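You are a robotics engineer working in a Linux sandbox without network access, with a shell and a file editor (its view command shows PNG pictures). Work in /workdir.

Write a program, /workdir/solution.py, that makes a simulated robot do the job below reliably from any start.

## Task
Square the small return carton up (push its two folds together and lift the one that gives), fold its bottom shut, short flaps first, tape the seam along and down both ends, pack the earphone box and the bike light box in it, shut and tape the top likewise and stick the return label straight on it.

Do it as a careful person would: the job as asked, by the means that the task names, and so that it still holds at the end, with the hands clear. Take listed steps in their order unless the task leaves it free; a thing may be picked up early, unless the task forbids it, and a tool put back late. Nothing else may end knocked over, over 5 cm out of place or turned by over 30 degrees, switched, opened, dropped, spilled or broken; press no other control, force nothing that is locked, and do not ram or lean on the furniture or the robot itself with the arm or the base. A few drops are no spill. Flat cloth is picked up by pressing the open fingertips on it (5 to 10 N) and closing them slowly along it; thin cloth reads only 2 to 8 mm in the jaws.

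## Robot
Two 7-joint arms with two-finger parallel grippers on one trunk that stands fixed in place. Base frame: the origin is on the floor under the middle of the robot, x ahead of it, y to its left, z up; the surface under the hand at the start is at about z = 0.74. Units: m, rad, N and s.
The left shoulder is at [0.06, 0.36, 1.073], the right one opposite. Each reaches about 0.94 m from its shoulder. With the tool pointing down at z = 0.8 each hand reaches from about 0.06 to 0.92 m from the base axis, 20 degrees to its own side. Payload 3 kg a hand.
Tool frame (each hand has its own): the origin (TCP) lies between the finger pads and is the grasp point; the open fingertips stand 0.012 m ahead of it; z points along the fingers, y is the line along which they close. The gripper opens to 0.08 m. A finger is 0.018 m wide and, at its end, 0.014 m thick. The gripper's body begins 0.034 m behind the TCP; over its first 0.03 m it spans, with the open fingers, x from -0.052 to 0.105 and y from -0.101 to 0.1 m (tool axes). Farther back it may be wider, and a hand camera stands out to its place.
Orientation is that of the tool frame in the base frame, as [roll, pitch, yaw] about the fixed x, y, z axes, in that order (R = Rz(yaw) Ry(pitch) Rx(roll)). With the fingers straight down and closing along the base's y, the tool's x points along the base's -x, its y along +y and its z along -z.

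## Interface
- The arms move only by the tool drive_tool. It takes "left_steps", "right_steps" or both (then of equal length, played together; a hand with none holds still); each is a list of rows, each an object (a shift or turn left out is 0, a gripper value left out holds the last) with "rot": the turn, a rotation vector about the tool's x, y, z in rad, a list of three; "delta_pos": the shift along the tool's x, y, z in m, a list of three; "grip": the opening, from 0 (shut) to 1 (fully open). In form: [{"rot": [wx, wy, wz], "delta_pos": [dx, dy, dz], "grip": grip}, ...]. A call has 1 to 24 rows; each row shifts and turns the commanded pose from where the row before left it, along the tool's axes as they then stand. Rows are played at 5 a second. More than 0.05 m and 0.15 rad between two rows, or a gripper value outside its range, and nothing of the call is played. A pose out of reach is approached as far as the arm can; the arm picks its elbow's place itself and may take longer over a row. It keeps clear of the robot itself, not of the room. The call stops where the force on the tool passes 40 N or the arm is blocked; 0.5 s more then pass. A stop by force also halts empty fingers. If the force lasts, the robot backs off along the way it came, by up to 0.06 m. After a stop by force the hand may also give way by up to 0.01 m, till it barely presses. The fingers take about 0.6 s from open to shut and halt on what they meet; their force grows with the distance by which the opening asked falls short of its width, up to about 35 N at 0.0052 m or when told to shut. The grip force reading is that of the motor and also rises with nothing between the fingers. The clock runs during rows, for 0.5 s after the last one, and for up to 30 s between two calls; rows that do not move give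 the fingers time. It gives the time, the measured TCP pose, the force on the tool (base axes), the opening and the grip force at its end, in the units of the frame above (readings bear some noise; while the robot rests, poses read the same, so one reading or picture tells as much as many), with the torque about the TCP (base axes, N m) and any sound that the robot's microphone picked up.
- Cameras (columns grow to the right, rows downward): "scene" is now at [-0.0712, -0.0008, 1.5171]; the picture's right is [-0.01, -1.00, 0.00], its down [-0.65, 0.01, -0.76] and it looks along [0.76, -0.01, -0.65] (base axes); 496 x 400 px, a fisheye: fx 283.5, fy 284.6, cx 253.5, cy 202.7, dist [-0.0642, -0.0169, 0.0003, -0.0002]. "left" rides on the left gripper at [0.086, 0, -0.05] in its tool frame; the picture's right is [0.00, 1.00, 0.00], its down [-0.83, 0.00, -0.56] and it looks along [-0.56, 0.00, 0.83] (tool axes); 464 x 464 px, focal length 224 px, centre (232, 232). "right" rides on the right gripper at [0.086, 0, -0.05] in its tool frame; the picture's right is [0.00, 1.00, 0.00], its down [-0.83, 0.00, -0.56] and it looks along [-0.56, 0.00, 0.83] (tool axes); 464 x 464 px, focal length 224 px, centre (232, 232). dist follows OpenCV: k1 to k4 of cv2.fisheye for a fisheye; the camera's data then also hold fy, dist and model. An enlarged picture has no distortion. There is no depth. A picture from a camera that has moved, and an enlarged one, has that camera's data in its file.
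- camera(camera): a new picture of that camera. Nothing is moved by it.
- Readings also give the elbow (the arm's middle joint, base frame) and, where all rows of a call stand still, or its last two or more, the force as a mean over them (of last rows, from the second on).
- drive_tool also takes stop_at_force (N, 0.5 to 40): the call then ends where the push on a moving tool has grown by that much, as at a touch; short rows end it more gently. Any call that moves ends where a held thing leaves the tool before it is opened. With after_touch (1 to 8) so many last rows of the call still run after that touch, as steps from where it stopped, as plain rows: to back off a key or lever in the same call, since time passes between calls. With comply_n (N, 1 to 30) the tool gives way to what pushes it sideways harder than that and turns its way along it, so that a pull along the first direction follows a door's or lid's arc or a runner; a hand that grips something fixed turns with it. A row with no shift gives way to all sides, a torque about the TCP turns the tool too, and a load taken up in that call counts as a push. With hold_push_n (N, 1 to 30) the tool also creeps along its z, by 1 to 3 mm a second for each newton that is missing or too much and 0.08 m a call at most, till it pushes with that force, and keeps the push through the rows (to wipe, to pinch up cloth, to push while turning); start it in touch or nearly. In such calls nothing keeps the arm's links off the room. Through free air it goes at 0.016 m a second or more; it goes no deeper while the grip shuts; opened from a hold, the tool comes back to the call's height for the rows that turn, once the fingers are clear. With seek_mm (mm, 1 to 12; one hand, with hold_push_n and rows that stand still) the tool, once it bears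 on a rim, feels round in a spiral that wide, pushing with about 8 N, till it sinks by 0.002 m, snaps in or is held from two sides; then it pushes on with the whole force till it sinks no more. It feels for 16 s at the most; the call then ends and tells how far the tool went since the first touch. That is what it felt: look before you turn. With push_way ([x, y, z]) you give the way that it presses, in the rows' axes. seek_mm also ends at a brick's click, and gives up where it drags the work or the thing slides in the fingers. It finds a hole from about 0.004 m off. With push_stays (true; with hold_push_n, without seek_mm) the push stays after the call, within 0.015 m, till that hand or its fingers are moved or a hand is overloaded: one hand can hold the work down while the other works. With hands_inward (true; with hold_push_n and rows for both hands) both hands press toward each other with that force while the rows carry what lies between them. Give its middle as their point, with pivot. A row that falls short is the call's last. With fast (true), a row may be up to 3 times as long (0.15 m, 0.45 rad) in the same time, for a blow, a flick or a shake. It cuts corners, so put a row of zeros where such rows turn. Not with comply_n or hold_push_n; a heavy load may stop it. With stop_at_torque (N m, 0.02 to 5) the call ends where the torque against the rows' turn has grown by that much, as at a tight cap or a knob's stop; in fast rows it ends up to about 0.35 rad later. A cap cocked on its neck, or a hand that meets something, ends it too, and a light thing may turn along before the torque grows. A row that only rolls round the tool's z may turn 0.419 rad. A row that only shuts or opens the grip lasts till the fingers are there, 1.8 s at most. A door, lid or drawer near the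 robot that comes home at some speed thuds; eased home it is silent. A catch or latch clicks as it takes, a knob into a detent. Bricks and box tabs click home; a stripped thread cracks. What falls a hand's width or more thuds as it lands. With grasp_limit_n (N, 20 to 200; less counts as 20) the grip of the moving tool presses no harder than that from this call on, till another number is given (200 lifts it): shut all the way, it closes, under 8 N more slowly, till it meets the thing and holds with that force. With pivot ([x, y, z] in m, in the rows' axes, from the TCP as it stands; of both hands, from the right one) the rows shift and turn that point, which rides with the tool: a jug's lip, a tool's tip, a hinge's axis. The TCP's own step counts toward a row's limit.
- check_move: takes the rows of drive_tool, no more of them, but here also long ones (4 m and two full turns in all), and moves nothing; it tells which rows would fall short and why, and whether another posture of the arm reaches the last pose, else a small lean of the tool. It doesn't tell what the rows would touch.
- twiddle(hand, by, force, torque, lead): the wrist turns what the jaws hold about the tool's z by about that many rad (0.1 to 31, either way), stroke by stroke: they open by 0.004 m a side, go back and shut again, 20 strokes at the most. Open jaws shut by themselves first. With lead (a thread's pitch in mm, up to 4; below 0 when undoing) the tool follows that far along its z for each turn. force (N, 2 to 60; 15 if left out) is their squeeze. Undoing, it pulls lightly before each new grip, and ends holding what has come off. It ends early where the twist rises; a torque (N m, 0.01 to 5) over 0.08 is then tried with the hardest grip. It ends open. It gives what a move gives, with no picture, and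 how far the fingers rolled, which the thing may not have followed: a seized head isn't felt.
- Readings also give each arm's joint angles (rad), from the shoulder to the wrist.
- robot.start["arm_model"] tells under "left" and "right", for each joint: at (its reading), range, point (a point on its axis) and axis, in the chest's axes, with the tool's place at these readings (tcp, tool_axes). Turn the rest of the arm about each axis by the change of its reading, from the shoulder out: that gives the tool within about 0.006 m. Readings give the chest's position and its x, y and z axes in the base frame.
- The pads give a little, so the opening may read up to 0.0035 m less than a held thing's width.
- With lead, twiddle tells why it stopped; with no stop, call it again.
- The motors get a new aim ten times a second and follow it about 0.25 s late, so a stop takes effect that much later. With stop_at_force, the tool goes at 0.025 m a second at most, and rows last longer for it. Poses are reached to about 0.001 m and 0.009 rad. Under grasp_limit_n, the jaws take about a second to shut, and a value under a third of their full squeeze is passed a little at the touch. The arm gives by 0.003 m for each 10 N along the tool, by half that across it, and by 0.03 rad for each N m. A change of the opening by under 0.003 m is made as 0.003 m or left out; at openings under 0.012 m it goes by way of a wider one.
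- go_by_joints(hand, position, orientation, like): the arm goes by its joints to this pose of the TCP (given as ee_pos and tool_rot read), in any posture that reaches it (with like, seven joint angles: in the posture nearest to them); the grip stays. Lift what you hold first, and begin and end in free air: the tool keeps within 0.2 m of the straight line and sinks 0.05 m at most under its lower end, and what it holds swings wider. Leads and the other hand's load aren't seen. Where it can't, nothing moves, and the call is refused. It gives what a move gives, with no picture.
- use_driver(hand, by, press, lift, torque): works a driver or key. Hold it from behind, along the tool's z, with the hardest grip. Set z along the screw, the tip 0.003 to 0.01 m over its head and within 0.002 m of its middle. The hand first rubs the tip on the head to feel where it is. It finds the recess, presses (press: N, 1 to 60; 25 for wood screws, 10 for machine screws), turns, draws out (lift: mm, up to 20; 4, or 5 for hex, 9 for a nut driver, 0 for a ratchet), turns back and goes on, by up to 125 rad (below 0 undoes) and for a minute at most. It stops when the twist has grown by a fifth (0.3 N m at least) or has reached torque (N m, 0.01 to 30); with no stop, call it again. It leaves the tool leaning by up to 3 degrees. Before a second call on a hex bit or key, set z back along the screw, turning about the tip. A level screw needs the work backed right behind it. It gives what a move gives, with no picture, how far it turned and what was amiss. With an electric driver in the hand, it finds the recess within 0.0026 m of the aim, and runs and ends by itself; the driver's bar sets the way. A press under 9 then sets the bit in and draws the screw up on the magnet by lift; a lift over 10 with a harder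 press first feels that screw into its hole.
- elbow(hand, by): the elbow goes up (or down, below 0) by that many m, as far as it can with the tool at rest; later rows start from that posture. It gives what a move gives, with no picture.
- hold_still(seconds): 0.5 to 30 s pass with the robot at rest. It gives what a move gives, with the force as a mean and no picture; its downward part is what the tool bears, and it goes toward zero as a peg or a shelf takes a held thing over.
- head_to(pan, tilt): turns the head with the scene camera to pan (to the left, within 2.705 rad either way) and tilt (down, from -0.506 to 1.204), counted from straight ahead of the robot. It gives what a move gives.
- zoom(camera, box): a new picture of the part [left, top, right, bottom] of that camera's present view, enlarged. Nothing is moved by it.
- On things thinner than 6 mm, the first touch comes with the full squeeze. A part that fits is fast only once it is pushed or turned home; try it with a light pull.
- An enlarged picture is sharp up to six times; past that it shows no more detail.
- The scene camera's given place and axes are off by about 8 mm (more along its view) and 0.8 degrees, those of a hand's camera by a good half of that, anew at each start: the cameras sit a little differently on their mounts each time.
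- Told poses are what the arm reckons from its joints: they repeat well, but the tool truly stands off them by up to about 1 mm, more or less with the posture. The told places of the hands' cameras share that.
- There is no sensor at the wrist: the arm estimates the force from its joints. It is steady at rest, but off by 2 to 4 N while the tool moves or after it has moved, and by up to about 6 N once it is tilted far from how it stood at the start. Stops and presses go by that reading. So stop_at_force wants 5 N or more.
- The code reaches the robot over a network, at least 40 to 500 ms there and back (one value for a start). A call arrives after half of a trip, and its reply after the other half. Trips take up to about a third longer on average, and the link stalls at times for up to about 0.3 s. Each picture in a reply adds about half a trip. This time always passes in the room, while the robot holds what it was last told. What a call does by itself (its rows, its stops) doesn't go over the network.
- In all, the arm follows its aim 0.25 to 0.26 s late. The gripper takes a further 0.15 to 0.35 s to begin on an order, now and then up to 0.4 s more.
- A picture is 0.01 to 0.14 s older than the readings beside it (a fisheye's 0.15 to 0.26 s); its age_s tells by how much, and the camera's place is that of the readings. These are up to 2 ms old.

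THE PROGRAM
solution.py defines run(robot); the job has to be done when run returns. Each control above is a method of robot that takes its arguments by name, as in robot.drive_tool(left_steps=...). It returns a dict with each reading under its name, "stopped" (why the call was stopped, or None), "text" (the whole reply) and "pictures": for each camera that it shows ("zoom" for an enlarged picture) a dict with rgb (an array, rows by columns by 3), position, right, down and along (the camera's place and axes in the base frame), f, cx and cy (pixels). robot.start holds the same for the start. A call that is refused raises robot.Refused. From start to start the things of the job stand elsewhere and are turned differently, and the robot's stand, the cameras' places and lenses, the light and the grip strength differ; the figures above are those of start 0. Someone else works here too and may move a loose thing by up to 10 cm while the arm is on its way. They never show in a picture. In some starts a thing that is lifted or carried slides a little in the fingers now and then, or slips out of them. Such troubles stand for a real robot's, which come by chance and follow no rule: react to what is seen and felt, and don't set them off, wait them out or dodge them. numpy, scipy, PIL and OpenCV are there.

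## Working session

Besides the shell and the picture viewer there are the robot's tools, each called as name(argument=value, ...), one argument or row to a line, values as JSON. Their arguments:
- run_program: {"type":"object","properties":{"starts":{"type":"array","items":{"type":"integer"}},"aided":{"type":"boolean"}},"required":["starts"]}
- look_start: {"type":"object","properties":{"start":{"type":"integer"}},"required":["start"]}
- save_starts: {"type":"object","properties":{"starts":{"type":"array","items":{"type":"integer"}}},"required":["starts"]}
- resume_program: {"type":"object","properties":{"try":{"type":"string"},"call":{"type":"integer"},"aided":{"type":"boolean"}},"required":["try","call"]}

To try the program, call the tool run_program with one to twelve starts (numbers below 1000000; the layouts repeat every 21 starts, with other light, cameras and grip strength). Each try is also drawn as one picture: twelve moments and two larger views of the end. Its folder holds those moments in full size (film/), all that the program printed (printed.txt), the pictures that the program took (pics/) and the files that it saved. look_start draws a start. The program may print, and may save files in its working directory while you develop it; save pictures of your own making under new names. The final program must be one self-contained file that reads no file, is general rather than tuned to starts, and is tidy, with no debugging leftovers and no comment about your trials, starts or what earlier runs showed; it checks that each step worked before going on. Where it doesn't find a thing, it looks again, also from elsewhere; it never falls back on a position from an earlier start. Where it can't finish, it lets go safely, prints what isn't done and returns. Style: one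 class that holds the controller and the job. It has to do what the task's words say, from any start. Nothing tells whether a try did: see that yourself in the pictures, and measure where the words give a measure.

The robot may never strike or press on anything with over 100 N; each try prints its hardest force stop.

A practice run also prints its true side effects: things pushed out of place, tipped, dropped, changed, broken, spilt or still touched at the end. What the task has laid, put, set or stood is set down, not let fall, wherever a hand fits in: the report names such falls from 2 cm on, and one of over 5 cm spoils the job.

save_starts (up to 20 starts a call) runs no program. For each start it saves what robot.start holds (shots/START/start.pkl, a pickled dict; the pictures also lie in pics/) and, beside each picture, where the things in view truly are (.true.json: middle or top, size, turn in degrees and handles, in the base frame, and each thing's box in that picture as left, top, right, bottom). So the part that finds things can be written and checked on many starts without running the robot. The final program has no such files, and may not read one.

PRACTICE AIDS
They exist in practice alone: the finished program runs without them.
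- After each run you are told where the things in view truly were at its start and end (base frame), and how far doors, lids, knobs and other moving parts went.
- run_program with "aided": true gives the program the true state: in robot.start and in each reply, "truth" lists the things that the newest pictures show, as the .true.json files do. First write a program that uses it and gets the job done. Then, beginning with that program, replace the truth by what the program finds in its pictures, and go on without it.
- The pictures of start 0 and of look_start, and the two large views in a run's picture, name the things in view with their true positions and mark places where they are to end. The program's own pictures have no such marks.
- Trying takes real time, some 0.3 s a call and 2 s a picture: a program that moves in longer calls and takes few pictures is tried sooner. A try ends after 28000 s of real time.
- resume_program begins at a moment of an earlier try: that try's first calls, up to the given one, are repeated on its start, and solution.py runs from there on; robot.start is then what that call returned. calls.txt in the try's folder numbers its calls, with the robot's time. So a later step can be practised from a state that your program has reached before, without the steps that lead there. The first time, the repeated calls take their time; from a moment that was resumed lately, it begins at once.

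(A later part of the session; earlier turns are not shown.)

View /workdir/tmp/m.png

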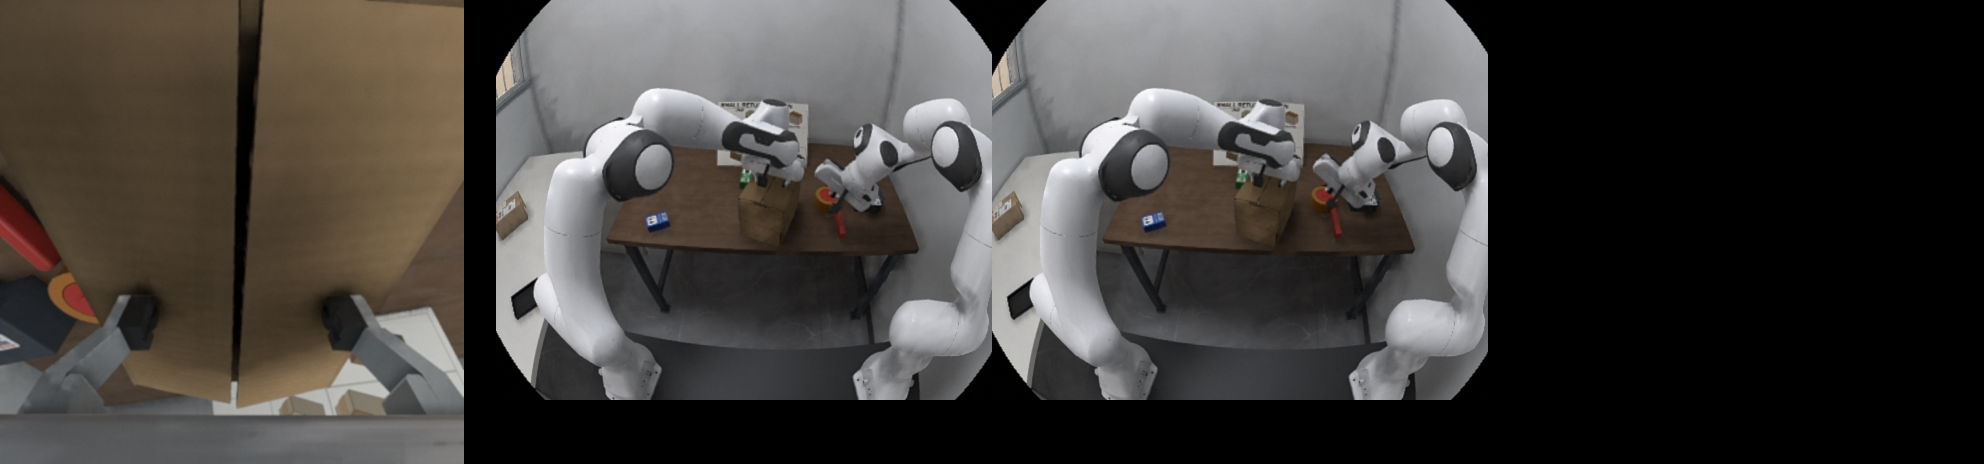

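```bash
cd /workdir && cat base.py && cat exp.py
```

```text
import numpy as np
import cv2
from scipy.spatial.transform import Rotation as Rot
from PIL import Image

DOWN = np.diag([-1.0, 1.0, -1.0])
HANDS = ('left', 'right')
def V(*a): return np.array(a, float)
def Rx(d): return Rot.from_euler('x', d, degrees=True).as_matrix()
def Ry(d): return Rot.from_euler('y', d, degrees=True).as_matrix()
def Rz(d): return Rot.from_euler('z', d, degrees=True).as_matrix()
def unit(v): v = np.asarray(v, float); return v / np.linalg.norm(v)
def frame(z, y):
    z = unit(z); y = unit(np.asarray(y, float) - z * np.dot(y, z))
    return np.column_stack([np.cross(y, z), y, z])
np.set_printoptions(precision=4, suppress=True, linewidth=160)

class Base:
    def __init__(self, robot):
        self.robot = robot
        self.r = robot.start
        self.n = 0
        self.truth = {}
        self.note(robot.start)
        self.cmd = {h: (self.pos(h), self.rot(h)) for h in HANDS}
    def note(self, r):
        if 'left_ee_pos' in r: self.r = r
        self.tick = getattr(self, 'tick', 0) + 1
        for t in r.get('truth') or []:
            self.truth[t['name'].replace('small return carton ', '').replace('small return ', '')] = dict(t, clock=self.tick)
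        return r
    def pos(self, h): return np.array(self.r[h + '_ee_pos'], float)
    def rot(self, h): return Rot.from_euler('xyz', self.r[h + '_tool_rot']).as_matrix()
    def force(self, h): return np.array(self.r[h + '_ft_force'], float)
    def q(self, h): return np.array(self.r[h + '_joint angles'], float)
    def width(self, h): return self.r[h + '_grip_width']
    def st(self, tag='', hands=HANDS, q=False):
        print(f"[{self.r['clock']:.1f}] {tag}", ' | '.join(f"{h[0]} {self.pos(h)} F{self.force(h)} w{self.width(h)}" + (f" q{self.q(h).round(2)}" if q else '') for h in hands))
    def jump(self, h, p, R, like=None):
        kw = {} if like is None else {'like': [float(v) for v in like]}
        r = self.note(self.robot.go_by_joints(hand=h, position=[float(v) for v in p], orientation=[float(v) for v in Rot.from_matrix(R).as_euler('xyz')], **kw))
        self.cmd[h] = (self.pos(h), self.rot(h))
        return r
    def rows(self, paths, step=0.03, turn=0.12):
        n = max(len(w) for w in paths.values())
        cur = {h: self.cmd[h] for h in paths}
        out = {h: [] for h in paths}
        for k in range(n):
            tg = {}
            m = 1
            for h, w in paths.items():
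                e = w[min(k, len(w) - 1)]
                p = cur[h][0] if e[0] is None else np.asarray(e[0], float)
                R = cur[h][1] if len(e) < 2 or e[1] is None else e[1]
                g = e[2] if len(e) > 2 else None
                rv = Rot.from_matrix(cur[h][1].T @ R).as_rotvec()
                tg[h] = (p, R, g, rv)
                m = max(m, int(np.ceil(np.linalg.norm(p - cur[h][0]) / step - 1e-6)), int(np.ceil(np.linalg.norm(rv) / turn - 1e-6)))
            for h, (p, R, g, rv) in tg.items():
                Rc = cur[h][1]
                for i in range(m):
                    row = {'delta_pos': [float(v) for v in Rc.T @ (p - cur[h][0]) / m], 'rot': [float(v) for v in rv / m]}
                    if g is not None: row['grip'] = float(np.clip(g / 0.08, 0, 1))
                    out[h].append(row)
                    Rc = Rc @ Rot.from_rotvec(rv / m).as_matrix()
                cur[h] = (p, R)
        self.goal = cur
        return out
    def move(self, left=None, right=None, step=0.03, turn=0.12, rest=0, **kw):
        paths = {h: (w if isinstance(w, list) else [w]) for h, w in (('left', left), ('right', right)) if w is not None}
        out = self.rows(paths, step, turn)
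        for h in out: out[h] += [{'delta_pos': [0, 0, 0]}] * rest
        n = len(next(iter(out.values())))
        k = -(-n // 24); size = -(-n // k)
        for i in range(0, n, size):
            r = self.note(self.robot.drive_tool(**{h + '_steps': w[i:i + size] for h, w in out.items()}, **kw))
            if r['stopped']: break
        for h in out:
            self.cmd[h] = self.goal[h]
            if r['stopped'] or 'hold_push_n' in kw or 'comply_n' in kw: self.cmd[h] = (self.pos(h), self.rot(h))
        if r['stopped'] and 'as was asked' not in r['stopped']: print('   STOP', r['clock'], r['stopped'][:160])
        extra = [l for l in r['text'].split('\n') if not l.startswith(('clock', 'left_', 'right_', 'chest', 'head', 'left joints', 'right joints', 'stop'))]
        if extra: print('    TEXT', r['clock'], [e[:200] for e in extra])
        return r
    def go(self, h, p=None, R=None, g=None, **kw): return self.move(**{h: (p, R, g)}, **kw)
    def grip(self, h, g, **kw): return self.note(self.robot.drive_tool(**{h + '_steps': [{'grip': float(g / 0.08)}]}, **kw))
    def wait(self, s): return self.note(self.robot.hold_still(seconds=s))
    def save(self, name, pic):
        self.n += 1
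        Image.fromarray(pic['rgb']).save(f'v{self.n:02d}_{name}.png')
    def snap(self, cam, name=None):
        pic = self.note(self.robot.camera(camera=cam))['pictures'][cam]
        if name: self.save(name, pic)
        self.pics = getattr(self, 'pics', {}); self.pics[cam] = pic
        return pic
    def project(self, pic, P):
        d = np.asarray(P, float) - pic['position']
        x, y, z = d @ pic['right'], d @ pic['down'], d @ pic['along']
        if pic.get('model') == 'fisheye':
            r = np.hypot(x, y); th = np.arctan2(r, z); k = pic['dist']
            s = th * (1 + k[0] * th**2 + k[1] * th**4 + k[2] * th**6 + k[3] * th**8) / np.maximum(r, 1e-9)
            return np.stack([pic['cx'] + pic['f'] * x * s, pic['cy'] + pic['fy'] * y * s], -1)
        return np.stack([pic['cx'] + pic['f'] * x / z, pic['cy'] + pic['f'] * y / z], -1)
    def zoom(self, cam, uv, s, name=None):
        W, H = (496, 400) if cam == 'scene' else (464, 464)
        u = int(np.clip(uv[0], s, W - s)); v = int(np.clip(uv[1], s, H - s))
        pic = self.note(self.robot.zoom(camera=cam, box=[u - s, v - s, u + s, v + s]))['pictures']['zoom']
        if name: self.save(name, pic)
        return pic
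    def handcam(self, h):
        R = self.rot(h)
        return dict(position=self.pos(h) + R @ V(0.086, 0, -0.05), right=R @ V(0, 1, 0), down=R @ V(-0.827, 0, -0.562), along=R @ V(-0.562, 0, 0.827), f=224, cx=232, cy=232)
    def peek(self, h, P, s, name):
        return self.zoom(h, self.project(self.handcam(h), P), s, name)
    def look_pose(self, target, dist, az, el, roll=0):
        R = Rz(az) @ Ry(-(56 - el)) @ DOWN
        al = R @ V(-0.562, 0, 0.827)
        R = Rot.from_rotvec(al * np.radians(roll)).as_matrix() @ R
        return np.array(target) - dist * al - R @ V(0.086, 0, -0.05), R
    def tr(self, tag='', cam='scene', full=False):
        if cam: self.snap(cam)
        now = max(t['clock'] or 0 for t in self.truth.values())
        T = self.truth
        ang = ' '.join(f"{k[0]}{k.split()[1][0]}={t['now']:g}" for k, t in sorted(T.items()) if 'now' in t and t['clock'] == now and (full or t['now']))
        c = T.get('inside') or T.get('carton') or {}
        print('  TR', tag, ang, 'in', c.get('top', c.get('centre')), c.get('yaw'), [(k, T[k].get('centre'), T[k].get('yaw'), T[k].get('tilt')) for k in T if 'now' not in T[k] and k != 'inside' and T[k]['clock'] == now and full])
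ROLLER=V(-0.1935,-0.0345,-0.002)
def gunR(lam,yaw=0):
    return Rz(yaw)@Ry(-lam)@np.column_stack([V(0,0,1),V(1,0,0),V(0,1,0)])
def run(robot):
    b=Base(robot)
    C=Rz(-18); c=V(0.665,-0.019,0); zh=0.912
    def W(p,R): return (c+C@np.asarray(p,float),C@R)
    def flap(a,x,r=0.052,s=-1):
        F=Rx(s*a); return W(V(x,s*0.075,zh)+F@V(0,s*0.0017,r),F@frame([1,0,0],[0,-1,0]))
    b.grip('right',0,grasp_limit_n=200); print(b.r['right_finger_force'])
    def sweep(a,gap=0):
        q=np.radians(a); r=np.interp(a,[0,90],[0.052,0.035])
        return W(V(-0.005,0.075-r*np.sin(q)+(0.0035+gap)*np.cos(q)-0.04,zh+r*np.cos(q)+(0.0035+gap)*np.sin(q)+0.012),DOWN)+(0.08,)
    p,R,g=sweep(0,0.015)
    b.go('left',p+V(0,0,0.07),R,g); b.go('left',p,R); b.st(q=True)
    for a in [20,45,65,80]:
        b.move(left=[sweep(x) for x in np.linspace(max(0,a-20),a,5)],rest=2); b.st(str(a)); b.tr()
        if a==65: b.grip('right',0.012); b.go('right',*flap(65,-0.17),step=0.015); b.tr('released')
    b.go('left',*sweep(90,-0.005),step=0.004,rest=2); b.st('press'); b.tr(); b.snap('left','l')
    b.move(right=[(V(0.47,-0.2,1.02),b.cmd['right'][1]),(V(0.55,-0.28,1.0),DOWN)]); b.st(q=True)
    b.go('right',V(0.668,-0.279,0.87),DOWN,0.05); b.go('right',V(0.668,-0.279,0.769),step=0.02,rest=1); r=b.grip('right',0); print(r['text'])
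    b.go('right',V(0.668,-0.279,0.90),step=0.02); b.st(); b.go('right',V(0.64,-0.29,1.12))
    def gp(x,z,lam): R=gunR(lam); return W(V(x,0,zh+z)-R@ROLLER,R)
    p,R=gp(0.15,0.04,-5)
    b.go('right',p+C@V(-0.03,-0.12,0),R); b.go('right',p,R); b.st(q=True); b.snap('scene','s')
    b.go('right',*gp(0.145,-0.05,-20),step=0.015,rest=2); b.st(q=True); b.snap('scene','s'); b.tr()
```

```bash
cd /workdir && cat kin.py vis.py sq.py mont.py last.sh mk.sh && ls runs && tail -30 runs/029_start3/calls.txt
```

```text
import numpy as np, pickle
from scipy.spatial.transform import Rotation as Rot
from scipy.optimize import least_squares
from base import *
S=pickle.load(open('/workdir/shots/0/start.pkl','rb'))
M={h:{k:np.array(v,float) for k,v in S['arm_model'][h].items()} for h in HANDS}
CH=V(0,0,1.073)
def rod(a,t):
    K=np.array([[0,-a[2],a[1]],[a[2],0,-a[0]],[-a[1],a[0],0]]); return np.eye(3)+np.sin(t)*K+(1-np.cos(t))*K@K
def fk(h,q,full=False):
    m=M[h]; R=np.eye(3); t=np.zeros(3); pts=[]; ax=[]
    for i in range(7):
        a=m['axis'][i]/np.linalg.norm(m['axis'][i]); p=m['point'][i]
        pts.append(R@p+t+CH); ax.append(R@a)
        Ri=rod(a,q[i]-m['at'][i]); t=t+R@(p-Ri@p); R=R@Ri
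    p=R@m['tcp']+t+CH; Rt=R@m['tool_axes'].T
    return (p,Rt,np.array(pts),np.array(ax)) if full else (p,Rt)
def ik(h,p,R,q0,it=150,center=0.02):
    lo,hi=M[h]['range'][:,0],M[h]['range'][:,1]; q=np.array(q0,float)
    for k in range(it):
        pc,Rc,pts,ax=fk(h,q,True)
        e=np.r_[p-pc,0.3*Rot.from_matrix(R@Rc.T).as_rotvec()]
        if np.linalg.norm(e)<2e-4 and k>5: break
        J=np.vstack([np.cross(ax,pc-pts).T,0.3*ax.T])
        Jp=J.T@np.linalg.inv(J@J.T+1e-4*np.eye(6))
        g=-(np.clip(0.35-(hi-q),0,None)-np.clip(0.35-(q-lo),0,None))
        dq=Jp@e+(np.eye(7)-Jp@J)@g*0.5
        dq*=min(1,0.25/max(1e-9,abs(dq).max()))
        q=np.clip(q+dq,lo,hi)
    pc,Rc=fk(h,q); err=np.linalg.norm(np.r_[p-pc,0.3*Rot.from_matrix(R@Rc.T).as_rotvec()])
    return q,err,min((hi-q).min(),(q-lo).min())
HOME={'left':V(0.04,-0.46,0,2.6,0,1.0,0.03),'right':V(0.13,-0.29,0,2.44,0,1.0,0.13)}
def reach(h,p,R,q0=None,n=8):
    q=HOME[h] if q0 is None else q0
    p0,R0=fk(h,q); rv=Rot.from_matrix(R0.T@R).as_rotvec()
    for s in np.linspace(0,1,n+1)[1:]:
        q,err,mg=ik(h,p0+(np.array(p)-p0)*s,R0@Rot.from_rotvec(rv*s).as_matrix(),q,it=40 if s<1 else 200)
    return q,err,mg
if __name__=='__main__':
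    print(fk('right',[0.1,0.77,0,1.25,0.01,1.28,0.1],True)[:3])
    print(fk('right',[0,0,0,0,0,0,0],True))
    print(fk('left',[0,0,0,0,0,0,0],True))
import json, numpy as np, cv2
from PIL import Image
from base import *
def load(path):
    d=json.load(open(path.replace('.png','.json'))); d={k:(np.array(v) if isinstance(v,list) else v) for k,v in d.items()}
    d['rgb']=np.array(Image.open(path).convert('RGB')); return d
def proj(pic,P): return Base.project(None,pic,P)
def ray(pic,u,v):
    d=pic['along']+pic['right']*(u-pic['cx'])/pic['f']+pic['down']*(v-pic['cy'])/pic['f']; return d/np.linalg.norm(d)
def onz(pic,u,v,z):
    d=ray(pic,u,v); return pic['position']+d*(z-pic['position'][2])/d[2]
def tri(obs):
    A=np.zeros((3,3)); b=np.zeros(3)
    for pic,u,v in obs:
        d=ray(pic,u,v); P=np.eye(3)-np.outer(d,d); A+=P; b+=P@pic['position']
    return np.linalg.solve(A,b)
def ortho(pic,z,x0,x1,y0,y1,res=0.0005,grid=0.01):
    xs=np.arange(x1,x0,-res); ys=np.arange(y1,y0,-res)
    P=np.stack(np.broadcast_arrays(xs[:,None],ys[None,:],z),-1).astype(float)
    uv=proj(pic,P).astype(np.float32)-0.5
    im=cv2.remap(pic['rgb'],uv[...,0],uv[...,1],cv2.INTER_CUBIC)
    if grid:
        ov=im.copy()
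        for x in np.arange(np.ceil(x0/grid)*grid,x1,grid):
            r=int(round((x1-x)/res)); cv2.line(ov,(0,r),(im.shape[1],r),(0,255,255),1); cv2.putText(im,'%.2f'%x,(0,r),0,0.35,(255,255,0),1)
        for k,y in enumerate(np.arange(np.ceil(y0/grid)*grid,y1,grid)):
            c=int(round((y1-y)/res)); cv2.line(ov,(c,0),(c,im.shape[0]),(0,255,255),1); cv2.putText(im,'%.2f'%y,(c,10+10*(k%2)),0,0.35,(255,255,0),1)
        im=cv2.addWeighted(im,0.8,ov,0.2,0)
    return im
def lean(t): return frame([0,-np.sin(np.radians(t)),-np.cos(np.radians(t))],[1,0,0])
def square(b,yc,top=90):
    tl,trr,el,er=8,-5,0.003,0.009
    zl=0.74+el+0.012*np.cos(np.radians(tl))-0.009*abs(np.sin(np.radians(tl)))
    zr=0.74+er+0.012*np.cos(np.radians(trr))-0.009*abs(np.sin(np.radians(trr)))
    b.move(left=(V(0.695,yc+0.14,0.85),lean(tl),0.055),right=(V(0.695,yc-0.275,0.87),lean(trr),0.055),step=0.04)
    b.move(left=(V(0.695,yc+0.15,zl),lean(tl)),right=(V(0.695,yc-0.275,zr),lean(trr)),step=0.02,rest=2)
    b.go('right',V(0.695,yc-0.22,zr),step=0.002,stop_at_force=6); b.st('touch')
    p0=b.cmd['right'][0].copy(); l0=b.cmd['left'][0].copy()
    d=0.018
    b.move(right=(p0+V(0,d/2,0),),left=(l0-V(0,d/2,0),),step=0.002,rest=1); b.st()
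    def arc(th): 
        th=np.radians(th); t0=np.radians(2)
        return p0+V(0,0.15*(np.cos(t0)-np.cos(th)),0.15*(np.sin(th)-np.sin(t0)))
    def sq(t): return np.interp(t,[0,8,30,50],[d,d,0.004,0.0])/2
    def lp(t):
        k=np.clip((t-30)/60,0,1)
        return (l0+V(0,-sq(t)-0.002*k,0.014*k),lean(tl+np.interp(t,[0,30,90],[0,8,36])))
    ts=[3,4,5,6,8,10,12,15,18,21,24,27,30]
    b.move(right=[(arc(t)+V(0,sq(t),0),) for t in ts],left=[lp(t) for t in ts],rest=2); b.st('30'); b.tr()
    ts=range(33,61,3)
    b.move(right=[(arc(t)+V(0,sq(t),0),) for t in ts],left=[lp(t) for t in ts],rest=2); b.st('60'); b.tr()
    ts=range(63,85,3)
    b.move(right=[(arc(t)+V(0,sq(t),0),) for t in ts],left=[lp(t) for t in ts],rest=2); b.st('90',q=True); b.tr(); b.snap('scene','90')
    return arc
import sys
from PIL import Image
out=sys.argv[1]; cols=int(sys.argv[2]); fs=sys.argv[3:]
ims=[Image.open(f).convert('RGB') for f in fs]
w=max(i.width for i in ims); h=max(i.height for i in ims)
rows=(len(ims)+cols-1)//cols
W=Image.new('RGB',(w*cols,h*rows))
for k,i in enumerate(ims): W.paste(i,(k%cols*w,k//cols*h))
W.save(out)
#!/bin/bash
# montage of the v*.png of the last run
d=$(ls -d /workdir/runs/*/ | tail -1); cd $d; python3 /workdir/mont.py /workdir/tmp/m.png ${1:-3} ${2:-v*.png}; echo $d $(ls ${2:-v*.png})
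#!/bin/bash
cd /workdir; cat base.py ${1:-exp.py} > solution.py
002_start1
003_start3
004_start3
005_start3
006_start3
007_start3
008_start3
009_start3
010_start3
011_start3
012_start3
013_start3
014_start3
015_start3
016_start3
017_start3
018_start3
019_start3
020_start3
021_start3
022_start3
023_start3
024_start3
025_start3
026_start3
027_start3
028_start3
029_start3
140 287.1 s drive_tool
141 290.6 s drive_tool
142 291.8 s drive_tool
143 293.9 s drive_tool
144 293.9 s camera
145 296.0 s drive_tool
146 296.1 s camera
147 298.2 s drive_tool
148 298.3 s camera
149 299.9 s drive_tool
150 301.4 s drive_tool
151 301.6 s camera
152 303.6 s drive_tool
153 303.7 s camera
154 305.4 s drive_tool
155 305.5 s camera
156 305.6 s camera
157 309.5 s drive_tool
158 312.5 s drive_tool
159 313.7 s drive_tool
160 314.9 s drive_tool
161 316.5 s drive_tool
162 317.9 s drive_tool
163 318.7 s drive_tool
164 319.5 s drive_tool
165 321.1 s drive_tool
166 321.2 s camera
167 322.4 s drive_tool
168 322.6 s camera
169 322.9 s camera
```

```bash
cd /workdir && ls tmp | head -100; ls shots/3 shots/3/pics; cat shots/3/pics/*scene*.true.json | head -c 5000; ls runs/018_start3 runs/019_start3 runs/020_start3
```

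```text
all.png
k1.py
m.png
m2.png
shots/3:
pics
start.pkl

shots/3/pics:
000_left.json
000_left.png
000_left.true.json
000_right.json
000_right.png
000_right.true.json
000_scene.json
000_scene.png
000_scene.true.json
{"time_s": 0.0, "things": [{"name": "earphone box", "centre": [0.612, 0.407, 0.757], "size": [0.054, 0.088, 0.034], "yaw": 27.0, "tilt": 0, "foot_top_z": [0.74, 0.774], "box": [145, 235, 171, 259]}, {"name": "small return carton inside", "top": [0.653, 0.105, 0.818], "size": [0.208, 0.138], "yaw": -90.0}, {"name": "bike light box", "centre": [0.892, 0.083, 0.76], "size": [0.046, 0.115, 0.04], "yaw": -93.0, "tilt": 0, "foot_top_z": [0.74, 0.78], "box": [240, 190, 254, 214]}, {"name": "return label", "centre": [0.738, -0.425, 0.815], "size": [0.066, 0.1, 0.0], "yaw": -90.0, "tilt": 0, "foot_top_z": [0.814, 0.816], "box": [361, 209, 381, 226]}, {"name": "red tape gun", "centre": [0.719, -0.262, 0.769], "size": [0.307, 0.125, 0.058], "yaw": 0.0, "tilt": 0, "foot_top_z": [0.74, 0.798], "handles": [[0.625, -0.279, 0.769]], "box": [313, 204, 347, 262]}, {"name": "small return carton back bottom flap", "centre": [0.609, -0.045, 0.751], "handles": [[0.579, -0.081, 0.751]], "moves": "turns", "axis": [0.0, -1.0, 0.0], "pivot": [0.647, -0.045, 0.751], "now": 0.0, "shut_open": [90.0, 0.0], "box": [247, 245, 308, 263]}, {"name": "small return carton back wall", "centre": [0.695, -0.045, 0.751], "moves": "turns", "axis": [-1.0, 0.0, 0.0], "pivot": [0.695, -0.155, 0.749], "now": 178.0, "shut_open": [90.0, 0.0], "box": [247, 226, 307, 247]}, {"name": "small return carton left bottom flap", "centre": [0.613, 0.14, 0.748], "handles": [[0.583, 0.116, 0.749]], "moves": "turns", "axis": [0.0, -1.0, 0.03], "pivot": [0.651, 0.14, 0.748], "now": 0.0, "shut_open": [90.0, 0.0], "box":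 [206, 244, 247, 261]}, {"name": "small return carton back top flap", "centre": [0.781, -0.045, 0.751], "handles": [[0.811, -0.045, 0.751]], "moves": "turns", "axis": [0.0, 1.0, 0.0], "pivot": [0.743, -0.045, 0.751], "now": 0.0, "shut_open": [90.0, 0.0], "box": [249, 215, 303, 228]}, {"name": "small return carton front bottom flap", "centre": [0.609, 0.105, 0.742], "handles": [[0.579, 0.141, 0.742]], "moves": "turns", "axis": [0.0, 1.0, 0.0], "pivot": [0.647, 0.105, 0.742], "now": 0.0, "shut_open": [90.0, 0.0], "box": [206, 247, 265, 263]}, {"name": "label feeder", "centre": [0.771, -0.425, 0.777], "size": [0.12, 0.118, 0.075], "yaw": -90.0, "tilt": 0, "foot_top_z": [0.74, 0.815], "box": [349, 203, 384, 235]}, {"name": "small return carton left wall", "centre": [0.695, 0.14, 0.748], "moves": "turns", "axis": [-1.0, 0.0, 0.0], "pivot": [0.695, 0.065, 0.749], "now": 2.0, "shut_open": [90.0, 0.0], "box": [208, 228, 248, 244]}, {"name": "small return carton left top flap", "centre": [0.777, 0.14, 0.748], "handles": [[0.807, 0.14, 0.748]], "moves": "turns", "axis": [0.0, 1.0, -0.03], "pivot": [0.739, 0.14, 0.748], "now": 0.0, "shut_open": [90.0, 0.0], "box": [212, 215, 249, 228]}, {"name": "small return carton front top flap", "centre": [0.781, 0.105, 0.742], "handles": [[0.811, 0.105, 0.742]], "moves": "turns", "axis": [0.0, -1.0, 0.0], "pivot": [0.743, 0.105, 0.742], "now": 0.0, "shut_open": [90.0, 0.0]}]}runs/018_start3:
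calls.txt
film
film.png
pics
printed.txt
solution.py
v01_lifted.png
v02_up.png
v03_s.png
v04_down.png
v05_drawn.png
v06_l.png
v07_lift.png
v08_l.png

runs/019_start3:
calls.txt
film
film.png
pics
printed.txt
solution.py
v01_l.png
v02_lz.png
v03_s.png
v04_sz.png
v05_l.png
v06_sz.png

runs/020_start3:
calls.txt
film
film.png
pics
printed.txt
solution.py
v01_sz.png
v02_sz.png
v03_sz.png
```

View /workdir/start0/pics/000_scene.png

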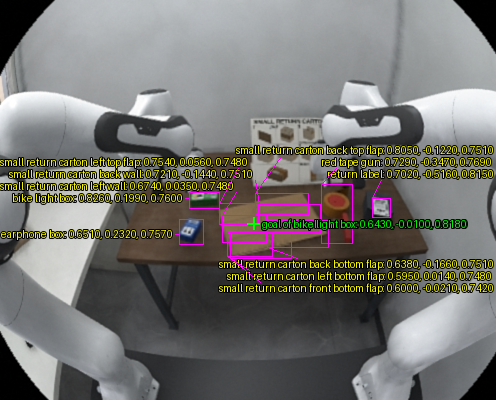

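```bash
cd /workdir && ls runs/003_start3 runs/004_start3 runs/005_start3 runs/006_start3 runs/007_start3; python3 mont.py tmp/m.png 3 runs/018_start3/v0[1-6]*.png
```

```text
runs/003_start3:
board.png
board2.png
board3.png
calls.txt
film
film.png
gun.png
gun2.png
lab.png
lab2.png
pics
printed.txt
scene.png
solution.py

runs/004_start3:
b.png
b_z0.png
b_z1.png
b_z2.png
b_z3.png
board.png
calls.txt
film
film.png
g0.png
pics
printed.txt
r0.png
r1.png
r2.png
r3.png
r4.png
solution.py

runs/005_start3:
calls.txt
film
film.png
pics
printed.txt
solution.py
v01_g0.png

runs/006_start3:
calls.txt
film
film.png
pics
printed.txt
solution.py
v01_g0.png
v02_g2.png
v03_g3.png
v04_l1.png
v05_g4.png
v06_g4.png

runs/007_start3:
calls.txt
film
film.png
pics
printed.txt
solution.py
v01_a.png
v02_b.png
v03_b.png
v04_c.png
v05_s.png
```

View /workdir/tmp/m.png

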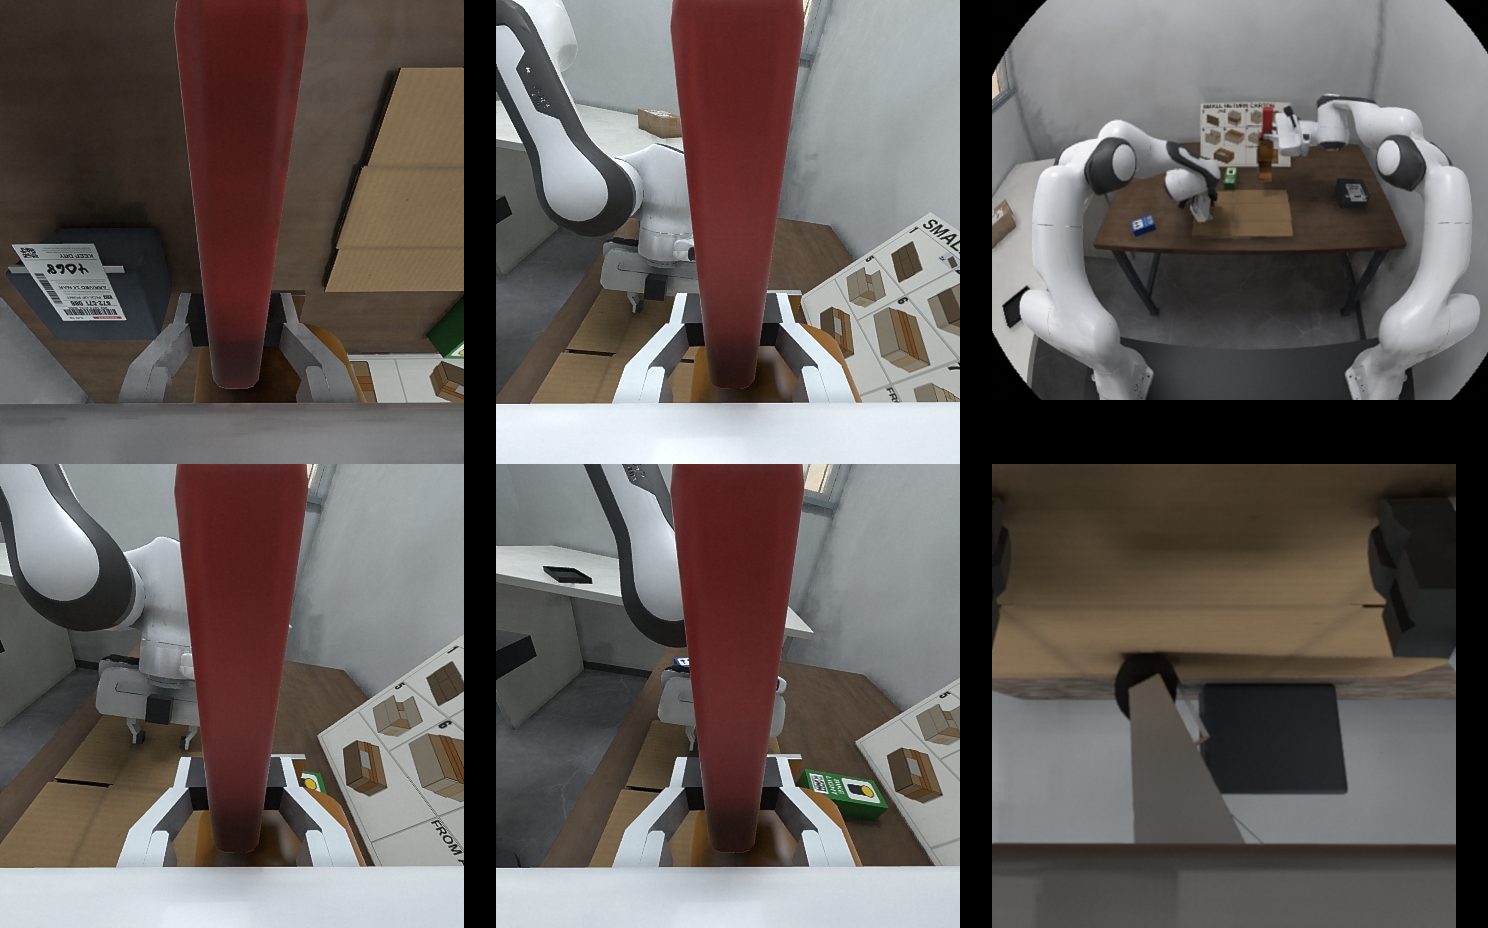

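```bash
cd /workdir && python3 mont.py tmp/m.png 3 runs/006_start3/v0[1-6]*.png; python3 mont.py tmp/m2.png 2 runs/004_start3/b_z*.png
```

```text
(no output)
```

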